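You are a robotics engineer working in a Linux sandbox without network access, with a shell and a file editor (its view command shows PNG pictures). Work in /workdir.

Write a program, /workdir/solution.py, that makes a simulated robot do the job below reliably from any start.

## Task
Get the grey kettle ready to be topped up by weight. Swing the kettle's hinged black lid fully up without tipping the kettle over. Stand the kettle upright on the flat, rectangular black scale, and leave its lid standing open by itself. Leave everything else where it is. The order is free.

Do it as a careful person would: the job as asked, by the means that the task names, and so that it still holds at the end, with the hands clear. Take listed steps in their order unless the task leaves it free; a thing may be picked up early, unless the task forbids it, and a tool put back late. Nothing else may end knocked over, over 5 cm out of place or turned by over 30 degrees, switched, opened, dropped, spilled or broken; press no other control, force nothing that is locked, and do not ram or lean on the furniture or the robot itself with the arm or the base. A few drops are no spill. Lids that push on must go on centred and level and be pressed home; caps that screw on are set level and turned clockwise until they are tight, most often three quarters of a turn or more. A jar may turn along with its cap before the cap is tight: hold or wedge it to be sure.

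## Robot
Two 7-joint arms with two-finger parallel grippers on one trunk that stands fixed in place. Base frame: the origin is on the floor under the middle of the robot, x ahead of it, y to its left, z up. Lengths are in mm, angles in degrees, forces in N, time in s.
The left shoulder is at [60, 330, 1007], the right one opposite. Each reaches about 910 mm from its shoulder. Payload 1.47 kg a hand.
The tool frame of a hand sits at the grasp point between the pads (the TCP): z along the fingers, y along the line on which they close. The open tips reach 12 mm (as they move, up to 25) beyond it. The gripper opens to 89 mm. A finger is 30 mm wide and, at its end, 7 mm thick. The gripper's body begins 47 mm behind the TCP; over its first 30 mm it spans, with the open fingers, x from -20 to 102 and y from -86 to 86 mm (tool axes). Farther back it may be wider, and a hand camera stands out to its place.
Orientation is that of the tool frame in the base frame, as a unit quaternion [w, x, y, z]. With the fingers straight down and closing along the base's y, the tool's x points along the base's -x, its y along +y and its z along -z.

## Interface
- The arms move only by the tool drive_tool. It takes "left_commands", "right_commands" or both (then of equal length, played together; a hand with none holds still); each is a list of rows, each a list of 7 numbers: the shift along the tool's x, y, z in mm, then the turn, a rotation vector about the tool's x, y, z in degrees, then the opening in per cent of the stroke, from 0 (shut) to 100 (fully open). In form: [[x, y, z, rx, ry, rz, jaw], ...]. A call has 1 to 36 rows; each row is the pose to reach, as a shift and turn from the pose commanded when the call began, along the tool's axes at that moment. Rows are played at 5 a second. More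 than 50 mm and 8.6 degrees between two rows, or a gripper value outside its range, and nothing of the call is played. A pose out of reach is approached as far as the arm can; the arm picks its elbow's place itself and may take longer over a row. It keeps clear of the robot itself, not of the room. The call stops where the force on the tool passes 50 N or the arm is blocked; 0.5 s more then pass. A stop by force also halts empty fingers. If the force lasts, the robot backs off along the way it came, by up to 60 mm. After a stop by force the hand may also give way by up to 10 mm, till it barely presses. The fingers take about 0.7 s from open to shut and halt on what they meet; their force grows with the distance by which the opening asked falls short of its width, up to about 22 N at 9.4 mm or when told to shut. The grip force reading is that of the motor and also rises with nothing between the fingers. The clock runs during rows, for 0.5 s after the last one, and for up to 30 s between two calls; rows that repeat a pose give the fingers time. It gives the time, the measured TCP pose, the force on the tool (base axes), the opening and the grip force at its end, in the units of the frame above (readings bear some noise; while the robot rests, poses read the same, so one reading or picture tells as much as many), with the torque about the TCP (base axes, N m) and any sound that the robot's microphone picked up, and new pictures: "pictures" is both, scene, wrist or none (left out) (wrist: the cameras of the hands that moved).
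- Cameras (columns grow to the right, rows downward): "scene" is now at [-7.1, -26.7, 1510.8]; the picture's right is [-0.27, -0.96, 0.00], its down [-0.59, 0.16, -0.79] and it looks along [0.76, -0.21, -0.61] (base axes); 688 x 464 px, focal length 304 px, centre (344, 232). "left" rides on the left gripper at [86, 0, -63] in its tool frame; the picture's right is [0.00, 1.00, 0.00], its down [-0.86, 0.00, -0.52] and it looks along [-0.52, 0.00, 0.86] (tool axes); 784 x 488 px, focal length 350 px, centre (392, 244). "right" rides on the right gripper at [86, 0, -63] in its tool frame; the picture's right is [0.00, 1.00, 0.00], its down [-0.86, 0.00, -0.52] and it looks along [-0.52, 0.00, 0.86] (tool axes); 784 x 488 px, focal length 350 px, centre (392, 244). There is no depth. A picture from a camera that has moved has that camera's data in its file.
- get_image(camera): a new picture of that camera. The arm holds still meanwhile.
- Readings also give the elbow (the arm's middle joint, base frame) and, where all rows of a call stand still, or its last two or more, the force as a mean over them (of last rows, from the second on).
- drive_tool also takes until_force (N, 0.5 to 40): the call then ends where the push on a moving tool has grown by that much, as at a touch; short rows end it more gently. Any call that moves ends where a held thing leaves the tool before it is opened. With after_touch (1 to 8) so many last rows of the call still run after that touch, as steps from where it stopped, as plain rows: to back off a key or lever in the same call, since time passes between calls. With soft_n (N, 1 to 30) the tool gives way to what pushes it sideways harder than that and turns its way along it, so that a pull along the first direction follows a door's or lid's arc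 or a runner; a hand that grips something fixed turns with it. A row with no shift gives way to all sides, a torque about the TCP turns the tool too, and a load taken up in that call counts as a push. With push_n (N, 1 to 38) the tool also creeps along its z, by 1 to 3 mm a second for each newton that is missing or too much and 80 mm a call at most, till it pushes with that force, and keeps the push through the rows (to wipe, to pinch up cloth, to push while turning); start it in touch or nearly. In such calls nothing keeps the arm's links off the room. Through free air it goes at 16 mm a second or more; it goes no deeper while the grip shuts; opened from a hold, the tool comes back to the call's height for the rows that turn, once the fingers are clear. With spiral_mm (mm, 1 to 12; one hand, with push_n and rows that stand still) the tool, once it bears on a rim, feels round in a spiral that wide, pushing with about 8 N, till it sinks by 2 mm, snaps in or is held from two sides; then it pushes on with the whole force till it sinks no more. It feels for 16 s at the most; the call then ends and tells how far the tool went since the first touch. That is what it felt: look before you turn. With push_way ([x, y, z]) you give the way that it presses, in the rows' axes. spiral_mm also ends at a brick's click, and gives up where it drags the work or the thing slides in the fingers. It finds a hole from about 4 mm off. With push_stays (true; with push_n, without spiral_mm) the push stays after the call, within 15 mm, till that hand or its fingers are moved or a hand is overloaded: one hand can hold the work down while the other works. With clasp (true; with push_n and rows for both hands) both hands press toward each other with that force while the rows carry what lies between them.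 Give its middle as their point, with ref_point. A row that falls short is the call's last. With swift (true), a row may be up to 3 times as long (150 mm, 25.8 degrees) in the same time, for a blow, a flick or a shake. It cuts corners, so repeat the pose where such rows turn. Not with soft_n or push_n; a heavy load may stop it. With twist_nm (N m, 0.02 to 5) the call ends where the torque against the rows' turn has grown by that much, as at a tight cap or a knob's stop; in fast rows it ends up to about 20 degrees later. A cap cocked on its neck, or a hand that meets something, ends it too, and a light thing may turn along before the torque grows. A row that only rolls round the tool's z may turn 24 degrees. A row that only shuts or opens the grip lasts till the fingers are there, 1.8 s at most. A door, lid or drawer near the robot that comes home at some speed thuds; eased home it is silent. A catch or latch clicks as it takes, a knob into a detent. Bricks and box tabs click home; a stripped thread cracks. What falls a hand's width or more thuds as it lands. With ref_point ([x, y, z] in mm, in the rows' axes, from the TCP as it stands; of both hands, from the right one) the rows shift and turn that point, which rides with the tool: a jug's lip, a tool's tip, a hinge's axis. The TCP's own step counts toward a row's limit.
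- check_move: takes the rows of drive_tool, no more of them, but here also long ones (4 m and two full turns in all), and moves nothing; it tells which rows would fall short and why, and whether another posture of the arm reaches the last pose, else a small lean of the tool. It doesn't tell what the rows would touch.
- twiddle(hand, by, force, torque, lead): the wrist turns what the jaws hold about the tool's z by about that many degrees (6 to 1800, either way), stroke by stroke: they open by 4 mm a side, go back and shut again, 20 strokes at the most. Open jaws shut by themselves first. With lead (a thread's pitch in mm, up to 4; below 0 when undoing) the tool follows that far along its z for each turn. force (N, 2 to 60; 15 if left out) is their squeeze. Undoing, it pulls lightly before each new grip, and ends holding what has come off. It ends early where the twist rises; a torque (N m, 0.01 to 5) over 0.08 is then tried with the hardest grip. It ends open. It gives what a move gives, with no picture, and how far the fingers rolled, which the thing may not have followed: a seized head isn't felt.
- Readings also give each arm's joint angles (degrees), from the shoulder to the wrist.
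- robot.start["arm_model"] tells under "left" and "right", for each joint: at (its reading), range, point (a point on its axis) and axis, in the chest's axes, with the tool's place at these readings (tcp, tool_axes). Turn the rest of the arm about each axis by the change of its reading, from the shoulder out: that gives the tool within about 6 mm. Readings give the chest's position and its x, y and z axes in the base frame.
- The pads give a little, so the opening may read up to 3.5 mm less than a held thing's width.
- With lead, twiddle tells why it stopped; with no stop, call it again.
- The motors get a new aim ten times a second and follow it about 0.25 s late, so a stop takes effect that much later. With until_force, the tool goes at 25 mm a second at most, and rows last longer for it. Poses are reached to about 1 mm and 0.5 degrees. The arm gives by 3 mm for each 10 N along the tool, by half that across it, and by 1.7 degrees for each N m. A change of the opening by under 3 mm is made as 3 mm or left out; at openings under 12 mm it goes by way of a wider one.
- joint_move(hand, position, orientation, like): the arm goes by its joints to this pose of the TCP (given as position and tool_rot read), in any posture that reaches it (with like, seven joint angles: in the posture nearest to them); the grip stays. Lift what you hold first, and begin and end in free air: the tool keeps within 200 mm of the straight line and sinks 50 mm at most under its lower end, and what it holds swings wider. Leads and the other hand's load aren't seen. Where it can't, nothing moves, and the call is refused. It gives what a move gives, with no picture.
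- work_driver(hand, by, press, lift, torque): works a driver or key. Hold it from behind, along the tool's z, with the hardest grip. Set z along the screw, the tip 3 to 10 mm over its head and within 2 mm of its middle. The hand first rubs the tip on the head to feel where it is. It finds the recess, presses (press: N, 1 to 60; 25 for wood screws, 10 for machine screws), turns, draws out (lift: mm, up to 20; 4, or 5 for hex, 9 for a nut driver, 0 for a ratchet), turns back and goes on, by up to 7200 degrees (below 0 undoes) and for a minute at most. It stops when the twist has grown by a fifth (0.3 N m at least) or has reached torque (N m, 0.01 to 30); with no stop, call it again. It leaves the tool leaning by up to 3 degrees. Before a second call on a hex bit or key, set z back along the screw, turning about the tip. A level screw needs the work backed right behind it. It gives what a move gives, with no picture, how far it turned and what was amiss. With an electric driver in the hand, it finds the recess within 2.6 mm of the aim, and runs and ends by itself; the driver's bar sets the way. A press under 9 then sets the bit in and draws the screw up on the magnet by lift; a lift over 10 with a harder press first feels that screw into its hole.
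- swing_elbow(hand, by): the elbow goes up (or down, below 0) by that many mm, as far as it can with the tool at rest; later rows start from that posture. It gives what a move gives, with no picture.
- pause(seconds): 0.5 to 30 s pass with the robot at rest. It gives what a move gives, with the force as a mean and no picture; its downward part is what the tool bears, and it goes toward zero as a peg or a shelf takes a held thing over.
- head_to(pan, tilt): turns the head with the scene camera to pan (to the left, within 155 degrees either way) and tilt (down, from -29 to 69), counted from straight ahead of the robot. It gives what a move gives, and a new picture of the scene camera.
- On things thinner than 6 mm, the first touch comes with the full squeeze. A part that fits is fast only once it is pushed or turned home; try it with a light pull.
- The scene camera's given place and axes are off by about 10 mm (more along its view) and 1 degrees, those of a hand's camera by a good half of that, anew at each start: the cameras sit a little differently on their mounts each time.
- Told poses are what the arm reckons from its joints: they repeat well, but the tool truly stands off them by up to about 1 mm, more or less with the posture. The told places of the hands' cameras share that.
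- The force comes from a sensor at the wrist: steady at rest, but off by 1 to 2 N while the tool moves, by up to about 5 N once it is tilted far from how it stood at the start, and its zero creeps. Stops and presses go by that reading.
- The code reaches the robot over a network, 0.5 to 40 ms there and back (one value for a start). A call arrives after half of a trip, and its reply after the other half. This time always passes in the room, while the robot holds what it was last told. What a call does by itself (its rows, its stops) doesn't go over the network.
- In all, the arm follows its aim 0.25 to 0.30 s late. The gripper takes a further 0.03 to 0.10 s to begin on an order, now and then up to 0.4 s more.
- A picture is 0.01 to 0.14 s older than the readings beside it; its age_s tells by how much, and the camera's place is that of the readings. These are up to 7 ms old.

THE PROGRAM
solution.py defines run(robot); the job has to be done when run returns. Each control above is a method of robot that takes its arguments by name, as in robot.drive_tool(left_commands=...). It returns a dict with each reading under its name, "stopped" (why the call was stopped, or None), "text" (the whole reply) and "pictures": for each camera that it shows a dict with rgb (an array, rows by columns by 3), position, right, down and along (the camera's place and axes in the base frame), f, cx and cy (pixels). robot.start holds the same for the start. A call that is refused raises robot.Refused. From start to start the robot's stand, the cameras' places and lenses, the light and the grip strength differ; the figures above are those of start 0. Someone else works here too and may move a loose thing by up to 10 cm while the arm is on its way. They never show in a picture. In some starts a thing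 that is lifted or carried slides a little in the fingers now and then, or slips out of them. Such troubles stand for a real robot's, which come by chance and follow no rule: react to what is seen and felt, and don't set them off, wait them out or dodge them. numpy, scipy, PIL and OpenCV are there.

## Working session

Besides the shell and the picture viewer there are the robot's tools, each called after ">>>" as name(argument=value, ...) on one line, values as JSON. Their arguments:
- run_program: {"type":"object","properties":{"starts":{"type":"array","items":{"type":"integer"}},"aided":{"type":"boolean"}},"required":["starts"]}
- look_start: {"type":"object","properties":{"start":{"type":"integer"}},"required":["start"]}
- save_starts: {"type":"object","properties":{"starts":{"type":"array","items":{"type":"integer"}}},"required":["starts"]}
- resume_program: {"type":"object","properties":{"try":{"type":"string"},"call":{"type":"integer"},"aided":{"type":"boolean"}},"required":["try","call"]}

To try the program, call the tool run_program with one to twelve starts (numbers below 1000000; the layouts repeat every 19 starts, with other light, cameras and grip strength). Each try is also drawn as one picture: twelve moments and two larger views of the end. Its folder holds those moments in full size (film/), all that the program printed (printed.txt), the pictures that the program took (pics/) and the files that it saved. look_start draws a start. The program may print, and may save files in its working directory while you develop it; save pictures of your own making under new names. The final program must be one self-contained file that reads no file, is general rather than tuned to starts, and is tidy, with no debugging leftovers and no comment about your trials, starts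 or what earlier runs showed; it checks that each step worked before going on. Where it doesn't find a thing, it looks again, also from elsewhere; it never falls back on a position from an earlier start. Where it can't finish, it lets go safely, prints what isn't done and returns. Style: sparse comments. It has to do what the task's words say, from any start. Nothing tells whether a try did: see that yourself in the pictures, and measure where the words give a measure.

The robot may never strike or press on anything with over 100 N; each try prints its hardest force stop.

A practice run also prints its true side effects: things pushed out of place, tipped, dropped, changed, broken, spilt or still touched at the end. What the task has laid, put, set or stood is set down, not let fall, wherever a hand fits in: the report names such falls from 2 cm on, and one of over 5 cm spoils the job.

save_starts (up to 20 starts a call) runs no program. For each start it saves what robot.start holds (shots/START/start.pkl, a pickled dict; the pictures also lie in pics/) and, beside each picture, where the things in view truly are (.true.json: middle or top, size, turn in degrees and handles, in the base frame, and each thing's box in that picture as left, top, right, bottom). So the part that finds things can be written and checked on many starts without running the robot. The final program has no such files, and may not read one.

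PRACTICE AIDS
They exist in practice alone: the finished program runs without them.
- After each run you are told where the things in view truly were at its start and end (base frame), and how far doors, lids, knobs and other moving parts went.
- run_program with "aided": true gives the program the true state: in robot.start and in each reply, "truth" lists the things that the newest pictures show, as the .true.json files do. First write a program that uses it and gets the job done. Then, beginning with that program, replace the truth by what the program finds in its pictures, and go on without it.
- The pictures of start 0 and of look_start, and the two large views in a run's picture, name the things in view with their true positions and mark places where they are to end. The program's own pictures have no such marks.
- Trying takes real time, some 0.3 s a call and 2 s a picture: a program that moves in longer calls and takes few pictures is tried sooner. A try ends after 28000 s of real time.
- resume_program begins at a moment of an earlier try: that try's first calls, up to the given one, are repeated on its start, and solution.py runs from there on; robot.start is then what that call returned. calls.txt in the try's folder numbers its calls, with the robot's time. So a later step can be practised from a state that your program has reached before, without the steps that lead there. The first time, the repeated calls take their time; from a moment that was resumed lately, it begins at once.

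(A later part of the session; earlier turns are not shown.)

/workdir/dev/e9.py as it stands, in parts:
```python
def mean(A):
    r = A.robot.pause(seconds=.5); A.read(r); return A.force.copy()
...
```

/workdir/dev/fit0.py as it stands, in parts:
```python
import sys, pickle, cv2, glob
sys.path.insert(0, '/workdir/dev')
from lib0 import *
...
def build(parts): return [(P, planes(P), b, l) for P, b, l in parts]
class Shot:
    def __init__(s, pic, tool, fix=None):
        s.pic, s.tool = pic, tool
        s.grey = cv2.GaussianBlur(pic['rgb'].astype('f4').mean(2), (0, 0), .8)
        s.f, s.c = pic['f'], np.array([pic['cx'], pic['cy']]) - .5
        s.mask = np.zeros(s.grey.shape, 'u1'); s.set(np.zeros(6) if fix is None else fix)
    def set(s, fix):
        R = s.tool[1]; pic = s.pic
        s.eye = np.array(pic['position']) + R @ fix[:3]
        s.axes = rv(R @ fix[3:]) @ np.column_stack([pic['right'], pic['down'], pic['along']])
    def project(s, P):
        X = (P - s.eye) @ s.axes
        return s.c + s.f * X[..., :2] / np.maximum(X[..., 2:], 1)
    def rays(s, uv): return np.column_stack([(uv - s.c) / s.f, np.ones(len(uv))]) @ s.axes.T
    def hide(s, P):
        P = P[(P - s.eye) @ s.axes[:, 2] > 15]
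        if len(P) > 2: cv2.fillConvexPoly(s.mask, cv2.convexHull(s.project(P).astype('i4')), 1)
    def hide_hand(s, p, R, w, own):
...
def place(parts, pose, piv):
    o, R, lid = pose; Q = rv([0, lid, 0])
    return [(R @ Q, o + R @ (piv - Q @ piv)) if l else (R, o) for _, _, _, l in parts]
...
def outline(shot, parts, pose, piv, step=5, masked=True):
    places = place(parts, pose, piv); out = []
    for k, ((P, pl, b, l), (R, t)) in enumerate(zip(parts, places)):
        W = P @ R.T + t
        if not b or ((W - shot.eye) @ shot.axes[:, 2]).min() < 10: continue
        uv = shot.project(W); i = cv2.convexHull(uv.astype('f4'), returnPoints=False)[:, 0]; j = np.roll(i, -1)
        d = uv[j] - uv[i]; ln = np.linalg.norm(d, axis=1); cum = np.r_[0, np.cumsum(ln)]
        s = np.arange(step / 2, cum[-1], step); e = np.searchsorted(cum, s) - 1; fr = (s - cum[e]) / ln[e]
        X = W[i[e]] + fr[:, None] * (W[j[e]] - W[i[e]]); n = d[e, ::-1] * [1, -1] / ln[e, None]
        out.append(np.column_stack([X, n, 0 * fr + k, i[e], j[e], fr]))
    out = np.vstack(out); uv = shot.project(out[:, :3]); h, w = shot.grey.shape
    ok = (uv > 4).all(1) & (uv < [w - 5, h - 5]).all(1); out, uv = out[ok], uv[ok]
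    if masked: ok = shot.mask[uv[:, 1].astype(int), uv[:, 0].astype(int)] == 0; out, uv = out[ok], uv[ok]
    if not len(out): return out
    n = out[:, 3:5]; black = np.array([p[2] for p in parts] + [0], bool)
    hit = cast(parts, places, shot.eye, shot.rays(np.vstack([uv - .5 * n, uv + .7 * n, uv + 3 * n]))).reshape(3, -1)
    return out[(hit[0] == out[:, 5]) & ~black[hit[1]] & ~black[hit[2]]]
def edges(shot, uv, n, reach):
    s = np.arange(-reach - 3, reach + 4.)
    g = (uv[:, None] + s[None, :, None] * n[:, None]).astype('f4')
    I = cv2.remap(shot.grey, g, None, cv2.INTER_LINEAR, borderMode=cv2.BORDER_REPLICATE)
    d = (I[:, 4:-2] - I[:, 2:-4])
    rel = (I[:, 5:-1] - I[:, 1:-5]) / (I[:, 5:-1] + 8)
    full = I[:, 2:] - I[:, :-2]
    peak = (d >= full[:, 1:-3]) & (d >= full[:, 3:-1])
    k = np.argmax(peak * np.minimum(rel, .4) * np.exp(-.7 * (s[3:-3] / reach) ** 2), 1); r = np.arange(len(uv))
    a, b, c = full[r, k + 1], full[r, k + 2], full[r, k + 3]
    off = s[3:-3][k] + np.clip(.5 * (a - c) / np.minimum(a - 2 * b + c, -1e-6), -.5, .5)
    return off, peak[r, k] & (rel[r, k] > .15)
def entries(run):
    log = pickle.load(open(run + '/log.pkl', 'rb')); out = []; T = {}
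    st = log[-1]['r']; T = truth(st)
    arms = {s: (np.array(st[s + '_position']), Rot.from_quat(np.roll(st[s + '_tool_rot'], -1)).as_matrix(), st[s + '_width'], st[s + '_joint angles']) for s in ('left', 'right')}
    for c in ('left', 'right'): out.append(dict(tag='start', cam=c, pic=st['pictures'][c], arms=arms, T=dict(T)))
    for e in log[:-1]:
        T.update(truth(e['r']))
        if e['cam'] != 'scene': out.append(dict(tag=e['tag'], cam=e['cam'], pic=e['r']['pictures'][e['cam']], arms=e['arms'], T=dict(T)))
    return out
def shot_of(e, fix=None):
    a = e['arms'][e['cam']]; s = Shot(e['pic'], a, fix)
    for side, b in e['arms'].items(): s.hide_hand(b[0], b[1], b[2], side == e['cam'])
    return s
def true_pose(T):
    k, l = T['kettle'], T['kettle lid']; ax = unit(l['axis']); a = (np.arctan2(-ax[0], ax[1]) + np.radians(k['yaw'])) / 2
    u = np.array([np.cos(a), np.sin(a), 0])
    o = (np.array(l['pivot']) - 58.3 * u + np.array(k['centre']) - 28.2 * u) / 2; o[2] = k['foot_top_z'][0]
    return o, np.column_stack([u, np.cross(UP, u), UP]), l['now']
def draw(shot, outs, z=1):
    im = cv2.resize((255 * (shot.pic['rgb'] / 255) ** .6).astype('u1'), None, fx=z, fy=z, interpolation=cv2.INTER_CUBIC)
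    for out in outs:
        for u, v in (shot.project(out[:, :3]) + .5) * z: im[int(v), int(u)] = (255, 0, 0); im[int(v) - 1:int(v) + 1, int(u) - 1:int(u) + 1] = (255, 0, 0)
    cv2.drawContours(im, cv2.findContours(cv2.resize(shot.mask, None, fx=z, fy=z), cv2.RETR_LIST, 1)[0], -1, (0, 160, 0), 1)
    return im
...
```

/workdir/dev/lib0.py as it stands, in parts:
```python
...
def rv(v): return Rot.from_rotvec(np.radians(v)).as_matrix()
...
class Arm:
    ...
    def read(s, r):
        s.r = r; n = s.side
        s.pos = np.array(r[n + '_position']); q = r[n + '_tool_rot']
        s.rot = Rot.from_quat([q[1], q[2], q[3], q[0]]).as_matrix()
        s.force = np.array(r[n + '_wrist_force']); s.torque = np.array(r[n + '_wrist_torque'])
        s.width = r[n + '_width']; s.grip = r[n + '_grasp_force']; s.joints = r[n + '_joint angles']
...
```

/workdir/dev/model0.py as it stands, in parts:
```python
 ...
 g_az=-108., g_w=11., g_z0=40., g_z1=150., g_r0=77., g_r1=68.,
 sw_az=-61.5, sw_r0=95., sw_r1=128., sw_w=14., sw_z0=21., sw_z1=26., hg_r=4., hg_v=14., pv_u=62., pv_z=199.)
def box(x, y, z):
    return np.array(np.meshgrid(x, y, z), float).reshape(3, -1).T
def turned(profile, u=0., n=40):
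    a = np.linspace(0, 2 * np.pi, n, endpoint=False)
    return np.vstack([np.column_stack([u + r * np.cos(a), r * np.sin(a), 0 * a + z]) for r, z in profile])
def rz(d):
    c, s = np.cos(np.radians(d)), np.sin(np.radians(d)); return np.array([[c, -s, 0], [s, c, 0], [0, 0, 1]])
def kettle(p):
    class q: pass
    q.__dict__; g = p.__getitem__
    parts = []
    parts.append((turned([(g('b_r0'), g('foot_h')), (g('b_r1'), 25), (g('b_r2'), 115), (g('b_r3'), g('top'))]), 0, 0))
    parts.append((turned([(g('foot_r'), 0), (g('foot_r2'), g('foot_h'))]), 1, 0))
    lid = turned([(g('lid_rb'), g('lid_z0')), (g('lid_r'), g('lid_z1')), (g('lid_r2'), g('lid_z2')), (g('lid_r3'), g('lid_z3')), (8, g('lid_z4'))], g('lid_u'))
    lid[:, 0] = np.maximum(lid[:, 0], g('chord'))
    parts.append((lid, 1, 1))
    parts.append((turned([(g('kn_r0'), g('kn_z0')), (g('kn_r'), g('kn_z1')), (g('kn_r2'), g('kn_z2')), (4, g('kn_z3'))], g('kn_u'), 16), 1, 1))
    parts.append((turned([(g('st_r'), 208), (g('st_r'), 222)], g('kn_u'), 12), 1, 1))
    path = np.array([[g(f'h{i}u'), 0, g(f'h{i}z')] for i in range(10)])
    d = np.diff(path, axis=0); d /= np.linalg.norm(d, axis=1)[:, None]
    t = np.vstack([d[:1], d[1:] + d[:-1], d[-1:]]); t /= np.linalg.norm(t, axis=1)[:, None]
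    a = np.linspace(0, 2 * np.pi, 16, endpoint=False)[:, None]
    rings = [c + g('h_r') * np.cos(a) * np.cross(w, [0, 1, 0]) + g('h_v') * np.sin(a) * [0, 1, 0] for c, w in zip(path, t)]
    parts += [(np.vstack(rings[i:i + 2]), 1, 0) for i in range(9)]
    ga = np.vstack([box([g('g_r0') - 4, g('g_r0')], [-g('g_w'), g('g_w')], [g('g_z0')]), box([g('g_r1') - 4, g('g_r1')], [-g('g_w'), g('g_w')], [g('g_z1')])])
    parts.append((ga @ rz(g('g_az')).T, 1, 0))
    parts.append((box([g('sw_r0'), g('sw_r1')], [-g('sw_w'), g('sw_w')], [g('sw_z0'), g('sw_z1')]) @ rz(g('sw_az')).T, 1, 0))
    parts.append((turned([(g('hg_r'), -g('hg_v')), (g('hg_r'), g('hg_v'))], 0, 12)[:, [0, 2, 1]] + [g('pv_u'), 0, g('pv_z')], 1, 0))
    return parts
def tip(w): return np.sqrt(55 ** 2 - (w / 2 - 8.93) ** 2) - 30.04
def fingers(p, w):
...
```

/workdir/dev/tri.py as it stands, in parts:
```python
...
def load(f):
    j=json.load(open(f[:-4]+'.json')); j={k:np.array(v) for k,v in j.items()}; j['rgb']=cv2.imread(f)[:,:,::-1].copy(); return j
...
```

View /workdir/pics/z.png

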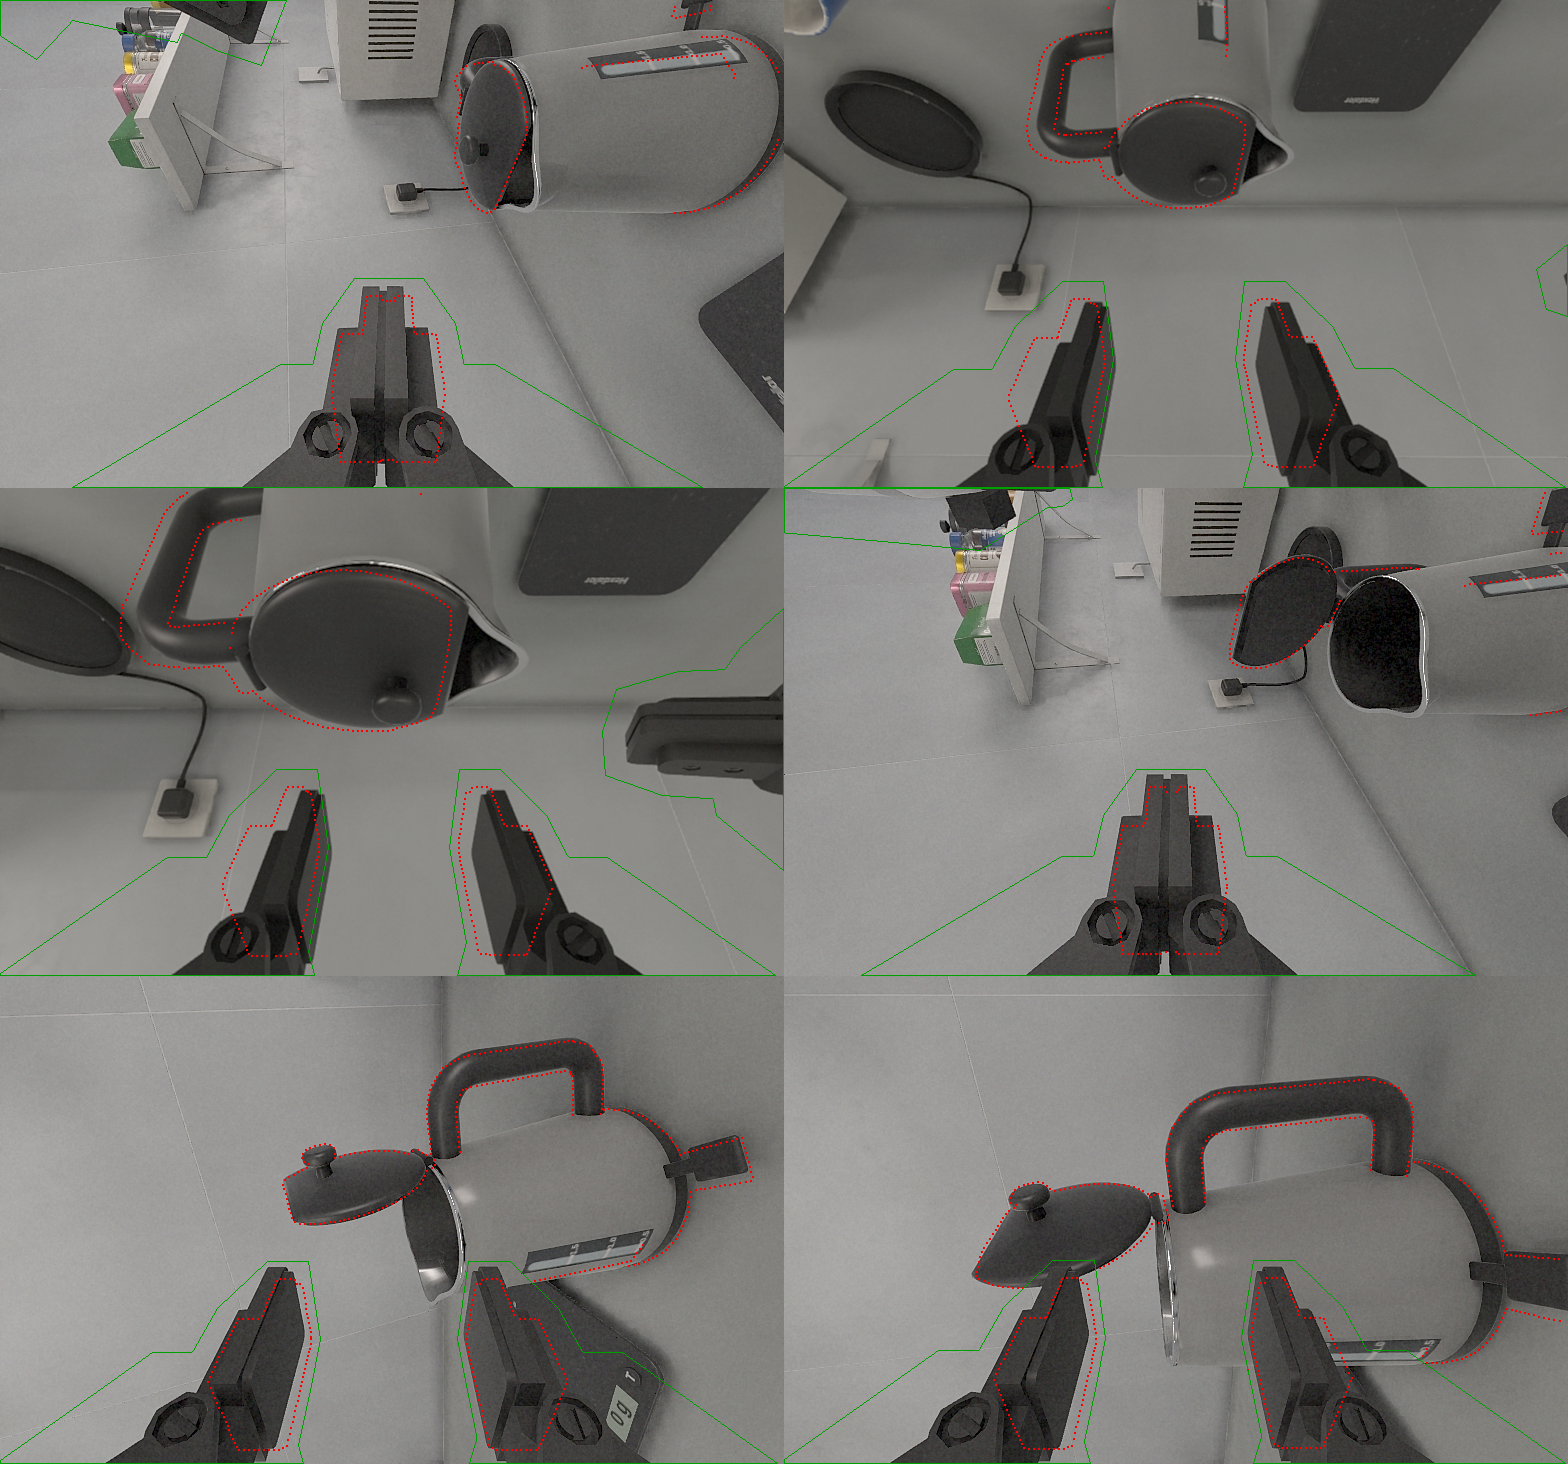

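```bash
cd /workdir; cat > dev/ba.py <<'EOF'
import sys, json, time, os
sys.path.insert(0, '/workdir/dev')
from fit0 import *
import scipy.sparse as sp, scipy.sparse.linalg as spl
runs = sorted(glob.glob('/workdir/runs/012_*')) + sorted(glob.glob('/workdir/runs/011_start[23]'))
P = dict(M.P0, du=0., bk_x=9., pv_u=59.)
if os.path.exists('/workdir/dev/P.json'): P.update(json.load(open('/workdir/dev/P.json')))
P1 = dict(P); names = [k for k in P if not k.startswith('g_')]
E = []
for ri, r in enumerate(runs):
    for e in entries(r):
        if e['tag'] in ('shut', 'up', 'half', 'over', 'pressed', 'open', 'lid2'): continue
        e['ri'] = ri; e['shot'] = shot_of(e); e['tp'] = true_pose(e['T']); E.append(e)
cams = sorted({(e['ri'], e['cam']) for e in E}); groups = sorted({(e['ri'], e['tag']) for e in E})
fix = np.zeros((len(cams), 6)); dp = np.zeros((len(groups), 4))
for e in E: e['ci'] = cams.index((e['ri'], e['cam'])); e['gi'] = groups.index((e['ri'], e['tag']))
def kparts(P): return [p for i, p in enumerate(M.kettle(P)) if i != 14]
def kpose(e, P, d):
    o, R, lid = e['tp']; return o + P['du'] * R[:, 0] + d[:3], rv([0, 0, d[3]]) @ R, lid
def pts(parts, places, out):
    X = np.zeros((len(out), 3))
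    for k in np.unique(out[:, 5]).astype(int):
        m = out[:, 5] == k; W = parts[k][0]; i, j, f = out[m, 6].astype(int), out[m, 7].astype(int), out[m, 8:9]
        X[m] = (W[i] * (1 - f) + W[j] * f) @ places[k][0].T + places[k][1]
    return X
def resid(e, P, kp, f, d, which=(0, 1)):
    s = e['shot']; s.set(f); a = e['arms'][e['cam']]; res = []
    for w, (out, uv) in enumerate(e['m']):
        if not len(out): continue
        if w not in which: res.append(e['r0'][w]); continue
        parts = kp if w == 0 else M.fingers(P, a[2])
        pl = place([(0, 0, 0, p[-1]) for p in parts], kpose(e, P, d) if w == 0 else (a[0], a[1], 0), np.array([P['pv_u'], 0, P['pv_z']]))
        res.append(((uv - s.project(pts(parts, pl, out))) * out[:, 3:5]).sum(1))
    return res
FN = ('pad', 'pl_', 'bk_', 'gap')
for it, (reach, free) in enumerate([(16, 0), (10, 0), (8, 1), (5, 1), (3, 1), (3, 1), (3, 1)]):
    t0 = time.time(); kp = build(kparts(P)); raw = kparts(P)
    pert = [(dict(P, **{k: P[k] + .05})) for k in names]; pk = [kparts(q) for q in pert]
    n0 = len(names); n1 = n0 + fix.size; N = n1 + dp.size; H = np.zeros((N, N)); g = np.zeros(N); stat = []
    for e in E:
        s = e['shot']; f, d = fix[e['ci']], dp[e['gi']]; s.set(f); a = e['arms'][e['cam']]
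        ko = outline(s, kp, kpose(e, P, d), np.array([P['pv_u'], 0, P['pv_z']]), 6)
        fo = outline(s, build(M.fingers(P, a[2])), (a[0], a[1], 0), np.zeros(3), 6, masked=False)
        fo = fo[((fo[:, :3] - a[0]) @ a[1])[:, 2] > M.tip(a[2]) - 29]
        e['m'] = []
        for out in (ko, fo):
            if not len(out): out = fo[:1]; e['m'].append((out[:0], out[:0, :2])); continue
            uv = s.project(out[:, :3]); off, ok = edges(s, uv, out[:, 3:5], reach)
            e['m'].append((out[ok], (uv + off[:, None] * out[:, 3:5])[ok]))
        if not all(len(m[0]) for m in e['m']): continue
        e['r0'] = resid(e, P, raw, f, d); r0 = np.concatenate(e['r0']); J = []; idx = []
        for i, k in enumerate(names if free else []):
            J.append((np.concatenate(resid(e, pert[i], pk[i], f, d, (1,) if k.startswith(FN) else (0,))) - r0) / .05); idx.append(i)
        for i in range(6): J.append((np.concatenate(resid(e, P, raw, f + .02 * np.eye(6)[i], d)) - r0) / .02); idx.append(n0 + e['ci'] * 6 + i)
        for i in range(4): J.append((np.concatenate(resid(e, P, raw, f, d + .02 * np.eye(4)[i], (0,))) - r0) / .02); idx.append(n1 + e['gi'] * 4 + i)
        J = np.array(J).T; w = 1 / (1 + (r0 / (reach / 3)) ** 2) / 8
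        H[np.ix_(idx, idx)] += J.T @ (J * w[:, None]); g[idx] += J.T @ (w * r0)
        stat.append((np.median(abs(e['r0'][0])), np.median(abs(e['r0'][1])), len(e['r0'][0]) / len(ko), len(e['r0'][1]) / len(fo)))
    x = np.r_[[P[k] - P1[k] for k in names], fix.ravel(), dp.ravel()]
    sig = np.r_[np.full(n0, 1.5), np.tile([3, 3, 3, .4, .4, .4], len(cams)), np.tile([.7, .7, .5, .4], len(groups))]
    dx = -np.linalg.solve(H + np.diag(sig ** -2.), g + x / sig ** 2)
    for i, k in enumerate(names): P[k] += dx[i]
    fix += dx[n0:n1].reshape(-1, 6); dp += dx[n1:].reshape(-1, 4)
    print(it, np.mean(stat, 0).round(2).tolist(), round(time.time() - t0), flush=True)
np.set_printoptions(precision=2)
print({k: round(float(P[k]), 1) for k in names}); print(fix); print(fix.mean(0), dp.mean(0), dp.std(0))
json.dump(P, open('/workdir/dev/P.json', 'w')); pickle.dump((runs, cams, fix), open('/workdir/dev/fix.pkl', 'wb'))
EOF
time python3 dev/ba.py
```

```text
0 [4.77, 7.79, 0.92, 0.79] 3
1 [2.01, 3.97, 0.92, 0.78] 4
2 [1.51, 2.94, 0.91, 0.77] 9
3 [0.95, 1.68, 0.89, 0.69] 7
4 [0.74, 1.16, 0.86, 0.65] 9
5 [0.69, 1.05, 0.86, 0.68] 10
6 [0.67, 1.01, 0.86, 0.7] 7
{'pad_x': 14.9, 'pad_t': 1.6, 'pad_z': -1.2, 'pl_x': 16.8, 'pl_y': 6.1, 'pl_z': -0.6, 'bk_x': 8.9, 'bk_y': 12.9, 'bk_z': -16.8, 'gap': -0.0, 'pl_r': 3.1, 'pad_r': 2.3, 'foot_r': 77.6, 'foot_r2': 77.5, 'foot_h': 9.9, 'b_r0': 76.0, 'b_r1': 77.0, 'b_r2': 70.0, 'b_r3': 62.0, 'top': 196.0, 'lid_u': -0.1, 'lid_r': 59.3, 'lid_z0': 194.3, 'lid_z1': 199.4, 'lid_r2': 57.0, 'lid_z2': 201.7, 'lid_r3': 30.0, 'lid_z3': 208.0, 'lid_z4': 210.6, 'chord': -41.8, 'lid_rb': 56.6, 'kn_u': -13.2, 'kn_r': 12.1, 'kn_z0': 218.4, 'kn_z1': 223.4, 'kn_z2': 225.8, 'kn_r0': 11.1, 'kn_r2': 9.7, 'kn_z3': 227.0, 'st_r': 5.7, 'h0u': 60.2, 'h0z': 177.2, 'h1u': 95.6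, 'h1z': 180.5, 'h2u': 106.3, 'h2z': 178.0, 'h3u': 116.6, 'h3z': 169.7, 'h4u': 121.8, 'h4z': 158.3, 'h5u': 127.0, 'h5z': 70.7, 'h6u': 123.1, 'h6z': 58.4, 'h7u': 115.7, 'h7z': 49.1, 'h8u': 105.0, 'h8z': 43.5, 'h9u': 70.9, 'h9z': 34.5, 'h_r': 11.5, 'h_v': 11.0, 'sw_az': -59.9, 'sw_r0': 97.2, 'sw_r1': 126.1, 'sw_w': 12.5, 'sw_z0': 19.9, 'sw_z1': 22.9, 'hg_r': 3.4, 'hg_v': 14.1, 'pv_u': 61.5, 'pv_z': 198.8, 'du': -2.4}
[[-4.96  1.5   0.98 -0.03 -0.15 -0.12]
 [ 1.24 -3.27  1.33  0.32 -0.64  0.15]
 [ 0.17 -2.09 -2.    0.46 -0.29  0.26]
 [ 0.45 -2.09  2.02  0.06  0.37  0.54]
 [-2.2  -1.19  6.06  0.07  0.55  0.15]
 [ 0.89 -0.68 -5.85 -0.15  0.14  0.18]
 [-1.2  -4.52  1.38 -0.83  0.54 -0.35]
 [ 6.1  -1.78  3.15  0.14 -0.27 -0.08]
 [-6.63 -1.92  5.01 -0.05 -1.02 -0.41]
 [-4.3  -2.47 -0.15  0.83 -0.08 -0.4 ]
 [ 0.67 -2.11 -0.79  0.57 -0.43 -0.18]
 [ 0.73 -2.09 -1.22  0.55  0.39 -0.22]
 [-6.05 -1.93 -1.1  -0.56  0.77 -0.18]
 [ 6.39 -2.84 -7.34 -0.62  0.24 -0.49]]
[-0.62 -1.96  0.1   0.05  0.01 -0.08] [ 0.02  0.   -0.04  0.05] [0.41 0.78 0.45 0.21]
real	0m51.520s
user	1m37.344s
sys	0m0.874s
```

```bash
cd /workdir; cat > /tmp/a.py <<'EOF'
import sys,json; sys.path.insert(0,'/workdir/dev')
from fit0 import *
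P=json.load(open('/workdir/dev/P.json')); runs,cams,fix=pickle.load(open('/workdir/dev/fix.pkl','rb'))
kp=build([p for i,p in enumerate(M.kettle(P)) if i!=14]); ims=[]
for ri,i in ((1,2),(1,5),(1,14),(2,2),(2,5),(2,14)):
    e=entries(runs[ri])[i]; s=shot_of(e,fix[cams.index((ri,e['cam']))]); a=e['arms'][e['cam']]
    o,R,l=true_pose(e['T']); print(e['tag'],a[2])
    ims.append(draw(s,[outline(s,kp,(o+P['du']*R[:,0],R,l),np.array([P['pv_u'],0,P['pv_z']])),outline(s,build(M.fingers(P,a[2])),(a[0],a[1],0),np.zeros(3),masked=False)])[:,130:650])
cv2.imwrite('/workdir/pics/z.png', np.vstack([np.hstack(ims[i:i + 3]) for i in (0, 3)])[:, :, ::-1])
EOF
python3 /tmp/a.py
```

```text
lid0 0.0
lid1 48.8
grip2 53.2
lid0 0.0
lid1 48.8
grip2 53.1
```

View /workdir/pics/z.png

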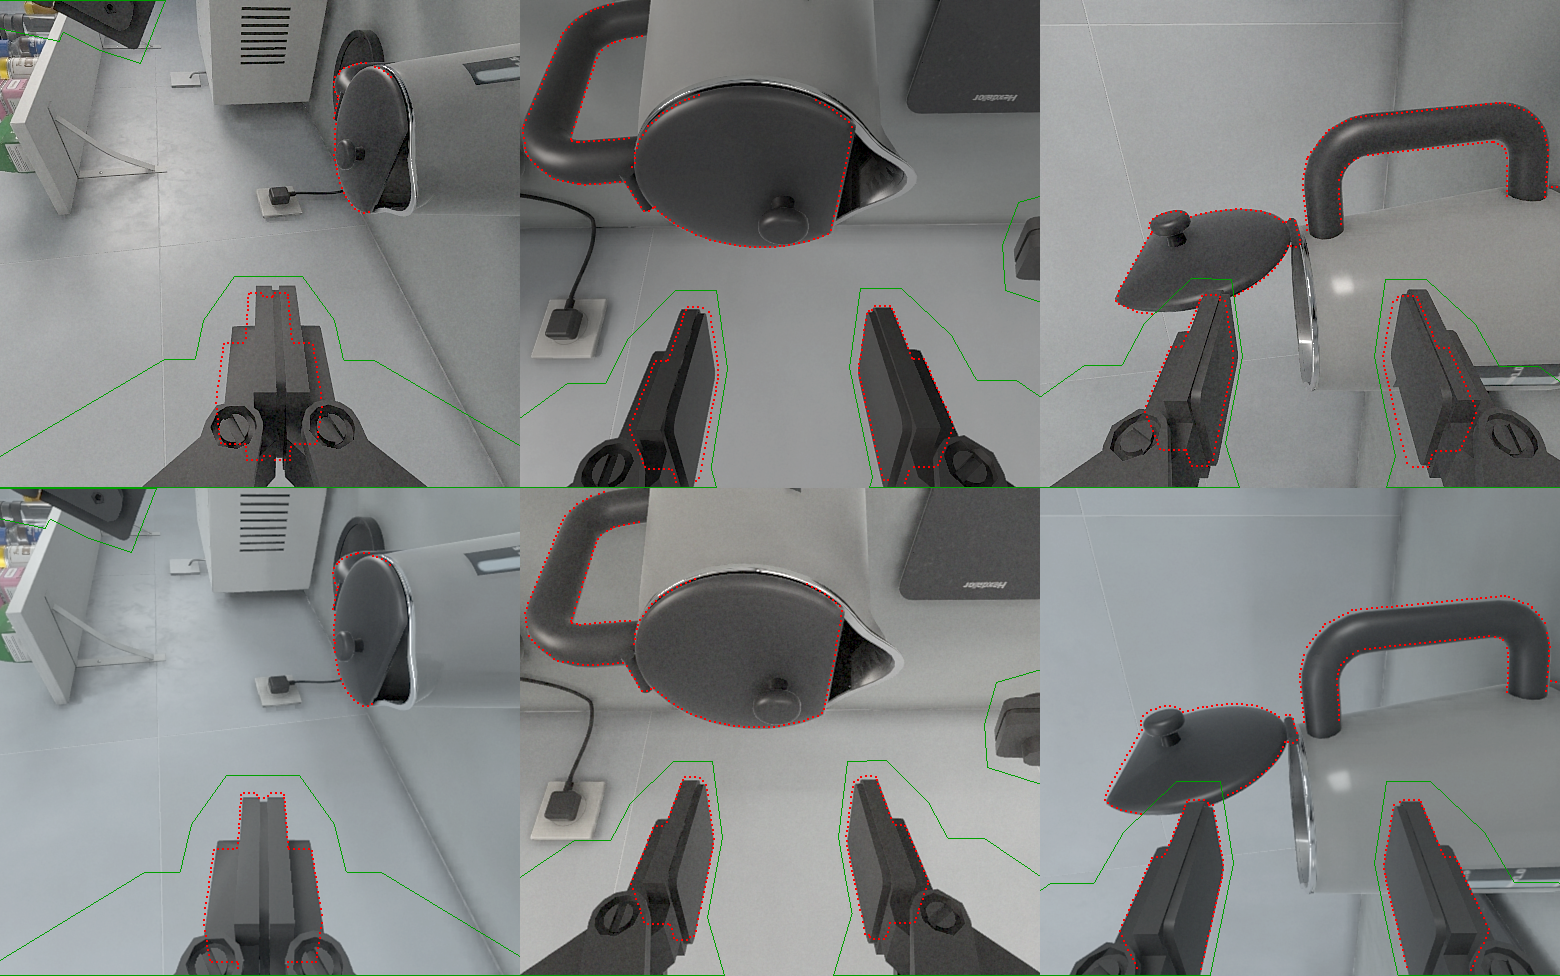

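```bash
cd /workdir; python3 - <<'EOF'
s=open('dev/model0.py').read()
s=s.replace(" sw_az=-61.5,"," m_r=58., m_z=196.3, m_tip=-77., m_w=24., m_u=-52., m_tw=4., sc_a=85., sc_b=110., sc_r=14., sc_h=18., sc_z0=2., d_u0=-30., d_u1=30., d_v0=-98., d_v1=-73., sw_az=-61.5,")
s=s.replace("""    ga = np.vstack""","""    parts.append((turned([(g('m_r'), g('m_z') - 1), (g('m_r'), g('m_z'))]), 1, 0))
    parts.append((np.vstack([box([g('m_u')], [-g('m_w'), g('m_w')], [g('m_z') - 1, g('m_z')]), box([g('m_tip')], [-g('m_tw'), g('m_tw')], [g('m_z') - 1, g('m_z')])]), 1, 0))
    ga = np.vstack""").replace("    parts.append((ga @ rz(g('g_az')).T, 1, 0))\n","")
s+='''def scale(p):
    g = p.__getitem__; r = g('sc_r')
    c = turned([(r, g('sc_z0')), (r, g('sc_h'))], 0, 16)
    return [(np.vstack([c + [a * (g('sc_a') - r), b * (g('sc_b') - r), 0] for a in (-1, 1) for b in (-1, 1)]), 1, 0),
            (box([g('d_u0'), g('d_u1')], [g('d_v0'), g('d_v1')], [17, g('sc_h') + .3]), 0, 0)]
'''
open('dev/model0.py','w').write(s)
s=open('dev/fit0.py').read()
s=s.replace("if not b or ((W","if ((W")
s=s.replace("""    return out[(hit[0] == out[:, 5]) & ~black[hit[1]] & ~black[hit[2]]]""","""    b = black[hit]; out[~b[0], 3:5] *= -1
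    return out[(hit[0] == out[:, 5]) & (b[1] != b[0]) & (b[2] != b[0])]""")
s=s.replace("def entries(run):","""def scan(shot, out, shifts, margin):
    ref = np.median(shot.grey); tone = np.log(np.clip(shot.grey, .35 * ref, ref))
    uv = shot.project(out[:, :3] + shifts[:, None]); off = out[:, 3:5] * margin
    g = lambda q: cv2.remap(tone, q.astype('f4'), None, cv2.INTER_LINEAR, borderMode=cv2.BORDER_REPLICATE)
    return np.clip(g(uv + off) - g(uv - off), -.5, .5).mean(1)
def scale_pose(T):
    s = T['kitchen scale pan']; R = M.rz(s['yaw']); return np.array(s['top']) - [0, 0, 18] - 18 * R[:, 1], R, 0
def entries(run):""")
s=s.replace("rel = (I[:, 5:-1] - I[:, 1:-5]) / (I[:, 5:-1] + 8)","rel = np.log(I[:, 6:].clip(0, shot.level) + 5) - np.log(I[:, :-6].clip(0, shot.level) + 5)")
s=s.replace("peak * np.minimum(rel, .4) *","peak * np.minimum(rel, .5) * np.sqrt(d.clip(0)) *").replace("rel[r, k] > .15","rel[r, k] > .2")
s=s.replace("s.f, s.c = pic","s.level = np.percentile(s.grey, 70); s.f, s.c = pic")
open('dev/fit0.py','w').write(s)
s=open('dev/ba.py').read()
s=s.replace("def kparts(P): return [p for i, p in enumerate(M.kettle(P)) if i != 14]","""def kparts(P): return M.kettle(P)
def fout(s, a, P):
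    fo = outline(s, build(M.fingers(P, a[2])), (a[0], a[1], 0), np.zeros(3), 6, masked=False)
    return fo[((fo[:, :3] - a[0]) @ a[1])[:, 2] > M.tip(a[2]) - 29]
G = M.box(*[np.arange(-14, 15, 1.5)] * 3)
for ci in range(len(cams)):
    sc = 0
    for e in [e for e in E if e['ci'] == ci][:4]:
        a = e['arms'][e['cam']]; sc = sc + scan(e['shot'], fout(e['shot'], a, P), G @ a[1].T, 4)
    fix[ci, :3] = -G[sc.argmax()]
print(fix[:, :3].tolist())""")
s=s.replace("""        fo = outline(s, build(M.fingers(P, a[2])), (a[0], a[1], 0), np.zeros(3), 6, masked=False)
        fo = fo[((fo[:, :3] - a[0]) @ a[1])[:, 2] > M.tip(a[2]) - 29]
        e['m']""","""        fo = fout(s, a, P)
        e['m']""")
s=s.replace("[(16, 0), (10, 0), (8, 1), (5, 1), (3, 1), (3, 1), (3, 1)]","[(8, 0), (8, 1), (8, 1), (6, 1), (5, 1), (3, 1), (3, 1), (3, 1), (3, 1)]")
s=s.replace("if not k.startswith('g_')]","if not k.startswith(('g_', 'sc_', 'd_'))]")
s=s.replace("P = dict(M.P0, du=0., bk_x=9., pv_u=59.)","P = dict(M.P0, du=0.)")
s=s.replace("P1 = dict(P);","P.update(pad_x=14., pl_x=15., bk_x=10., pad_t=2., pl_y=7., pl_z=0.); P1 = dict(P);")
open('dev/ba.py','w').write(s)
EOF
time python3 dev/ba.py; sed -i 's/\[p for i,p in enumerate(M.kettle(P)) if i!=14\]/M.kettle(P)/' /tmp/a.py; python3 /tmp/a.py
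```

```text
[[-2.5, 2.0, -4.0], [0.5, -4.0, 0.5], [-2.5, -5.5, -5.5], [0.5, -2.5, 2.0], [-1.0, -1.0, 3.5], [0.5, -1.0, -5.5], [0.5, -2.5, -1.0], [6.5, -2.5, 2.0], [-14.5, -2.5, 3.5], [-7.0, -5.5, 2.0], [-1.0, -5.5, -4.0], [2.0, -2.5, -2.5], [-4.0, -1.0, -4.0], [6.5, -1.0, -8.5]]
0 [2.3, 2.1, 0.92, 0.92] 4
1 [0.95, 1.56, 0.93, 0.93] 10
2 [0.56, 0.88, 0.91, 0.94] 9
3 [0.49, 0.81, 0.9, 0.93] 9
4 [0.47, 0.8, 0.89, 0.93] 10
5 [0.44, 0.76, 0.86, 0.91] 9
6 [0.44, 0.74, 0.86, 0.91] 10
7 [0.44, 0.73, 0.86, 0.91] 11
8 [0.44, 0.73, 0.86, 0.91] 9
{'pad_x': 14.5, 'pad_t': 1.6, 'pad_z': -1.3, 'pl_x': 17.0, 'pl_y': 6.2, 'pl_z': -0.7, 'bk_x': 9.3, 'bk_y': 12.9, 'bk_z': -12.9, 'gap': -0.0, 'pl_r': 2.9, 'pad_r': 1.6, 'foot_r': 77.0, 'foot_r2': 77.6, 'foot_h': 15.9, 'b_r0': 78.6, 'b_r1': 78.5, 'b_r2': 69.1, 'b_r3': 59.5, 'top': 197.3, 'lid_u': -0.0, 'lid_r': 59.4, 'lid_z0': 193.7, 'lid_z1': 197.6, 'lid_r2': 57.7, 'lid_z2': 201.0, 'lid_r3': 30.2, 'lid_z3': 207.4, 'lid_z4': 210.0, 'chord': -41.3, 'lid_rb': 55.9, 'kn_u': -12.7, 'kn_r': 11.8, 'kn_z0': 217.7, 'kn_z1': 223.3, 'kn_z2': 225.4, 'kn_r0': 11.5, 'kn_r2': 9.6, 'kn_z3': 226.0, 'st_r': 5.7, 'h0u': 60.1, 'h0z': 177.2, 'h1u': 95.7, 'h1z': 180.4, 'h2u': 106.3, 'h2z': 177.8, 'h3u': 116.9, 'h3z': 168.9, 'h4u': 121.9, 'h4z': 157.7, 'h5u': 126.7, 'h5z': 70.5, 'h6u': 123.0, 'h6z': 58.7, 'h7u': 116.4, 'h7z': 49.8, 'h8u': 106.8, 'h8z': 44.0, 'h9u': 71.0, 'h9z': 34.0, 'h_r': 11.6, 'h_v': 10.9, 'm_r': 58.0, 'm_z': 196.7, 'm_tip': -74.8, 'm_w': 24.5, 'm_u': -52.4, 'm_tw': 5.8, 'sw_az': -60.0, 'sw_r0': 97.0, 'sw_r1': 125.8, 'sw_w': 12.6, 'sw_z0': 20.0, 'sw_z1': 22.8, 'hg_r': 3.2, 'hg_v': 14.6, 'pv_u': 62.1, 'pv_z': 198.6, 'du': -3.3}
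[[ -4.62   1.7    1.21  -0.04  -0.3   -0.02]
 [  1.49  -3.53   1.44   0.21  -0.69   0.11]
 [ -3.75  -4.98  -1.7   -0.03   0.17   0.16]
 [ -0.2   -3.44   1.97  -0.36   0.5    0.43]
 [ -1.7   -1.03   6.33   0.04   0.38   0.26]
 [  1.38  -0.83  -5.93  -0.22   0.09   0.15]
 [ -0.69  -4.33   1.51  -0.83   0.4   -0.23]
 [  6.54  -1.94   3.07   0.05  -0.31  -0.11]
 [-14.61  -2.54   4.24  -0.5    0.42   0.24]
 [ -7.37  -5.54   3.1    0.42   0.11  -0.55]
 [ -2.71  -5.33  -0.51  -0.     0.    -0.31]
 [  1.12  -2.58  -1.33   0.36   0.39  -0.36]
 [ -5.58  -1.85  -0.75  -0.62   0.51  -0.1 ]
 [  6.8   -3.1   -7.37  -0.74   0.2   -0.54]]
[-1.71 -2.81  0.38 -0.16  0.13 -0.06] [0.03 0.   0.04 0.07] [0.41 0.63 0.4  0.13]
lid0 0.0
lid1 48.8
grip2 53.2
lid0 0.0
lid1 48.8
grip2 53.1
real	1m28.452s
user	2m46.018s
sys	0m1.321s
```

View /workdir/pics/z.png

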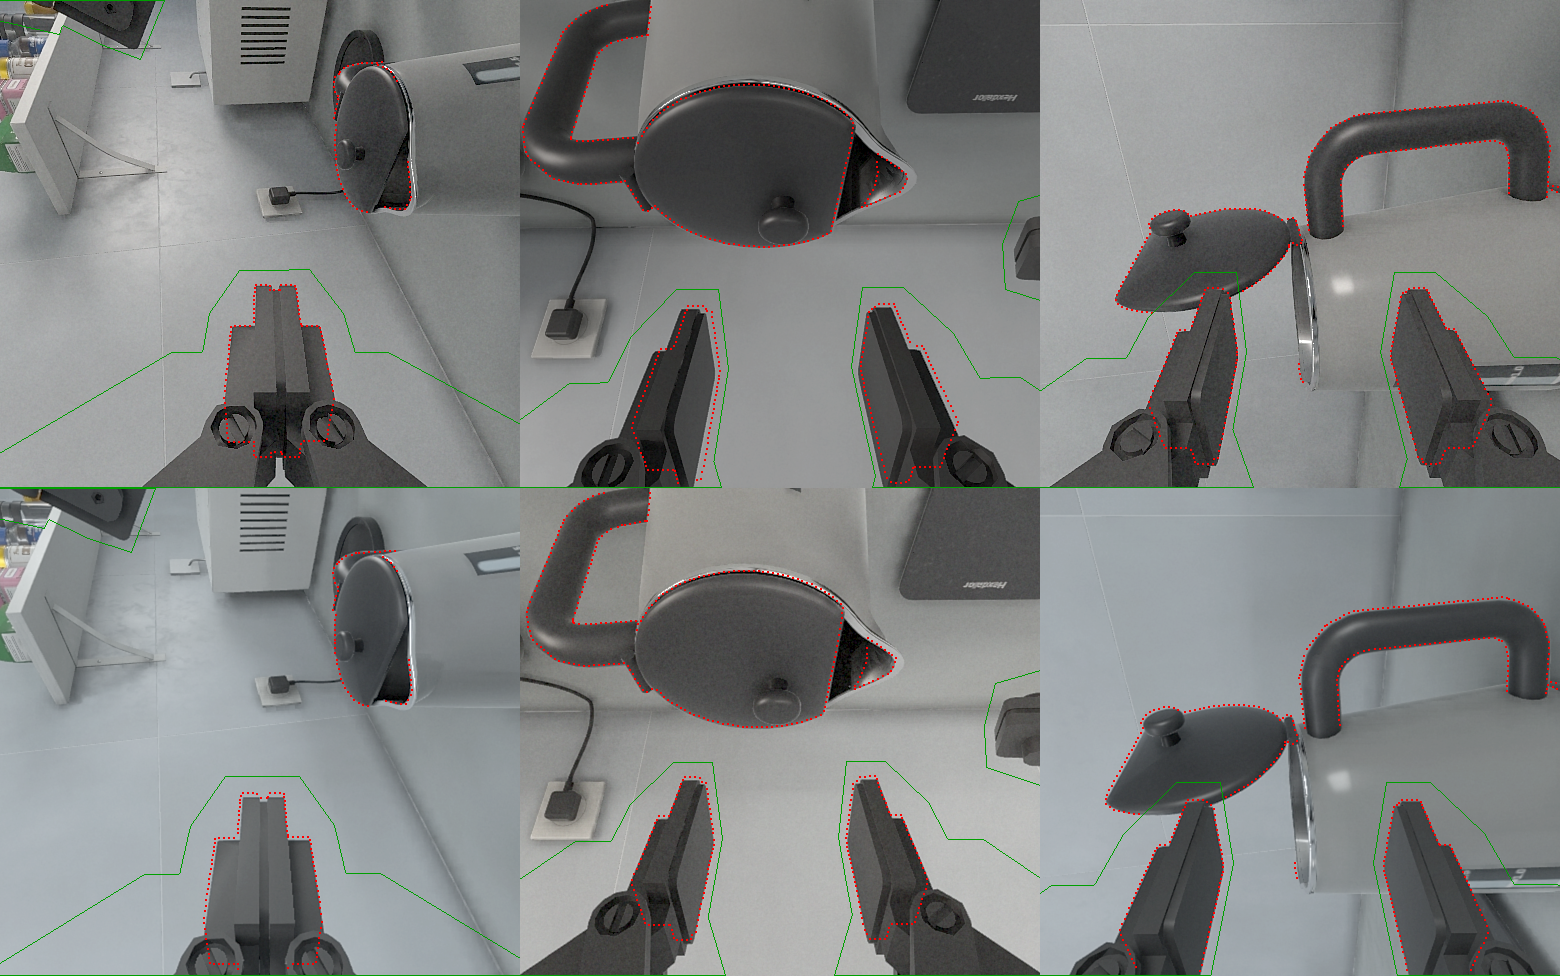

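```bash
cd /workdir; python3 - <<'EOF'
s=open('dev/model0.py').read()
s=s.replace("(g('b_r3'), g('top'))","(g('b_r3'), g('m_z') - .3)")
open('dev/model0.py','w').write(s)
s=open('dev/fit0.py').read()
s=s.replace("s.axes = rv(R @ fix[3:]) @","s.f = pic['f'] * (1 + (fix[6] / 100 if len(fix) > 6 else 0)); s.k = fix[7] / 100 if len(fix) > 6 else 0\n        s.axes = rv(R @ fix[3:6]) @")
s=s.replace("return s.c + s.f * X[..., :2] / np.maximum(X[..., 2:], 1)","x = X[..., :2] / np.maximum(X[..., 2:], 1)\n        return s.c + s.f * x * (1 + s.k * np.minimum((x * x).sum(-1, keepdims=True), 2))")
s=s.replace("def rays(s, uv): return np.column_stack([(uv - s.c) / s.f, np.ones(len(uv))]) @ s.axes.T","""def rays(s, uv):
        x = x0 = (uv - s.c) / s.f
        for _ in range(3): x = x0 / (1 + s.k * (x * x).sum(-1, keepdims=True))
        return np.column_stack([x, np.ones(len(uv))]) @ s.axes.T""")
open('dev/fit0.py','w').write(s)
s=open('dev/ba.py').read()
s=s.replace("fix = np.zeros((len(cams), 6))","fix = np.zeros((len(cams), 8))").replace("for i in range(6): J.append((np.concatenate(resid(e, P, raw, f + .02 * np.eye(6)[i], d)) - r0) / .02); idx.append(n0 + e['ci'] * 6 + i)","for i in range(8): J.append((np.concatenate(resid(e, P, raw, f + .02 * np.eye(8)[i], d)) - r0) / .02); idx.append(n0 + e['ci'] * 8 + i)")
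s=s.replace("[3, 3, 3, .4, .4, .4]","[5, 5, 5, .6, .6, .6, 2, 3]").replace("reshape(-1, 6)","reshape(-1, 8)").replace("np.arange(-14, 15, 1.5)","np.arange(-18, 19, 2)")
s=s.replace("P.update(pad_x=14., pl_x=15., bk_x=10., pad_t=2., pl_y=7., pl_z=0.); ","").replace("print(fix[:, :3].tolist())","")
s=s.replace("[(8, 0), (8, 1), (8, 1), (6, 1), (5, 1), (3, 1), (3, 1), (3, 1), (3, 1)]","[(8, 0), (8, 0), (8, 1), (6, 1), (5, 1), (4, 1), (3, 1), (3, 1)]")
s=s.replace("print({k: round(float(P[k]), 1) for k in names}); ","print({k: round(float(P[k]), 1) for k in names if abs(P[k] - P1[k]) > .3}); ")
open('dev/ba.py','w').write(s)
EOF
export OMP_NUM_THREADS=1 OPENBLAS_NUM_THREADS=1; time python3 dev/ba.py
```

```text
0 [1.9, 2.21, 0.95, 0.93] 4
1 [0.67, 0.9, 0.95, 0.94] 5
2 [0.54, 0.82, 0.95, 0.94] 9
3 [0.48, 0.78, 0.94, 0.93] 9
4 [0.45, 0.78, 0.93, 0.93] 10
5 [0.43, 0.78, 0.92, 0.93] 10
6 [0.41, 0.75, 0.9, 0.91] 11
7 [0.41, 0.73, 0.9, 0.91] 11
{'pad_z': -0.7, 'pl_z': -0.4, 'bk_z': -12.4, 'foot_r2': 78.4, 'foot_h': 16.4, 'b_r1': 79.1, 'lid_z3': 207.1, 'kn_r2': 10.0, 'h7u': 116.8, 'h7z': 50.4, 'h8u': 107.8, 'h8z': 44.7, 'h9z': 34.3, 'm_r': 55.2, 'm_z': 196.4, 'm_tip': -74.3}
[[ -4.85   1.71   1.98  -0.01  -0.35  -0.03  -0.07  -0.3 ]
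 [  0.83  -3.63   2.87   0.18  -0.74   0.09  -0.3   -1.55]
 [ -4.03  -4.89  -0.81  -0.     0.12   0.18  -0.11  -0.37]
 [ -0.61  -3.36   2.8   -0.33   0.47   0.42   0.24  -1.24]
 [ -1.97  -0.94   7.09   0.08   0.34   0.28  -0.01  -0.43]
 [  1.01  -0.88  -5.03  -0.22   0.04   0.12   0.11  -1.41]
 [ -0.51  -4.46   1.27  -0.89   0.41  -0.26   0.91  -0.51]
 [  6.03  -2.11   4.14   0.03  -0.35  -0.18   0.    -1.26]
 [-14.87  -2.48   5.07  -0.47   0.38   0.26  -0.06  -0.42]
 [ -7.79  -5.63   4.04   0.41   0.07  -0.59   0.03  -1.14]
 [ -2.86  -5.23   0.02   0.04  -0.02  -0.28   0.23  -0.58]
 [  0.59  -2.69  -0.16   0.35   0.35  -0.41  -0.1   -1.42]
 [ -6.03  -1.77   0.43  -0.58   0.44  -0.09  -0.35  -0.41]
 [  6.4   -3.16  -6.42  -0.75   0.14  -0.56   0.25  -1.93]]
[-2.05 -2.82  1.23 -0.15  0.09 -0.07  0.05 -0.93] [0.07 0.   0.04 0.03] [0.43 0.61 0.39 0.15]
real	1m16.281s
user	1m15.561s
sys	0m0.978s
```

```bash
cd /workdir; cat > /tmp/a.py <<'EOF'
import sys,json; sys.path.insert(0,'/workdir/dev')
from fit0 import *
import os
P=json.load(open('/workdir/dev/P.json')); runs,cams,fix=pickle.load(open('/workdir/dev/fix.pkl','rb'))
ims=[]
for ri,ii in ((1,(1,3,5,10)),(1,(0,2,11,14)),(4,(1,3,5,10))):
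  E=entries(runs[ri])
  for i in ii:
    e=E[i]; s=shot_of(e,fix[cams.index((ri,e['cam']))]); a=e['arms'][e['cam']]; s.mask[:]=0
    fo=outline(s,build(M.fingers(P,a[2])),(a[0],a[1],0),np.zeros(3),3,masked=False)
    u=s.project(fo[:,:3])[:,0].min(); u=int(u)-10
    im=draw(s,[fo],3)[270*3:440*3,u*3:u*3+390].copy(); cv2.putText(im,f"{e['tag']} {e['cam']} {a[2]} age {e['pic']['age_s']}",(3,14),0,.5,(255,255,0)); ims.append(im)
cv2.imwrite('/workdir/pics/z.png', np.vstack([np.hstack(ims[i:i + 4]) for i in (0, 4, 8)])[:, :, ::-1])
EOF
python3 /tmp/a.py
```

```text
(no output)
```

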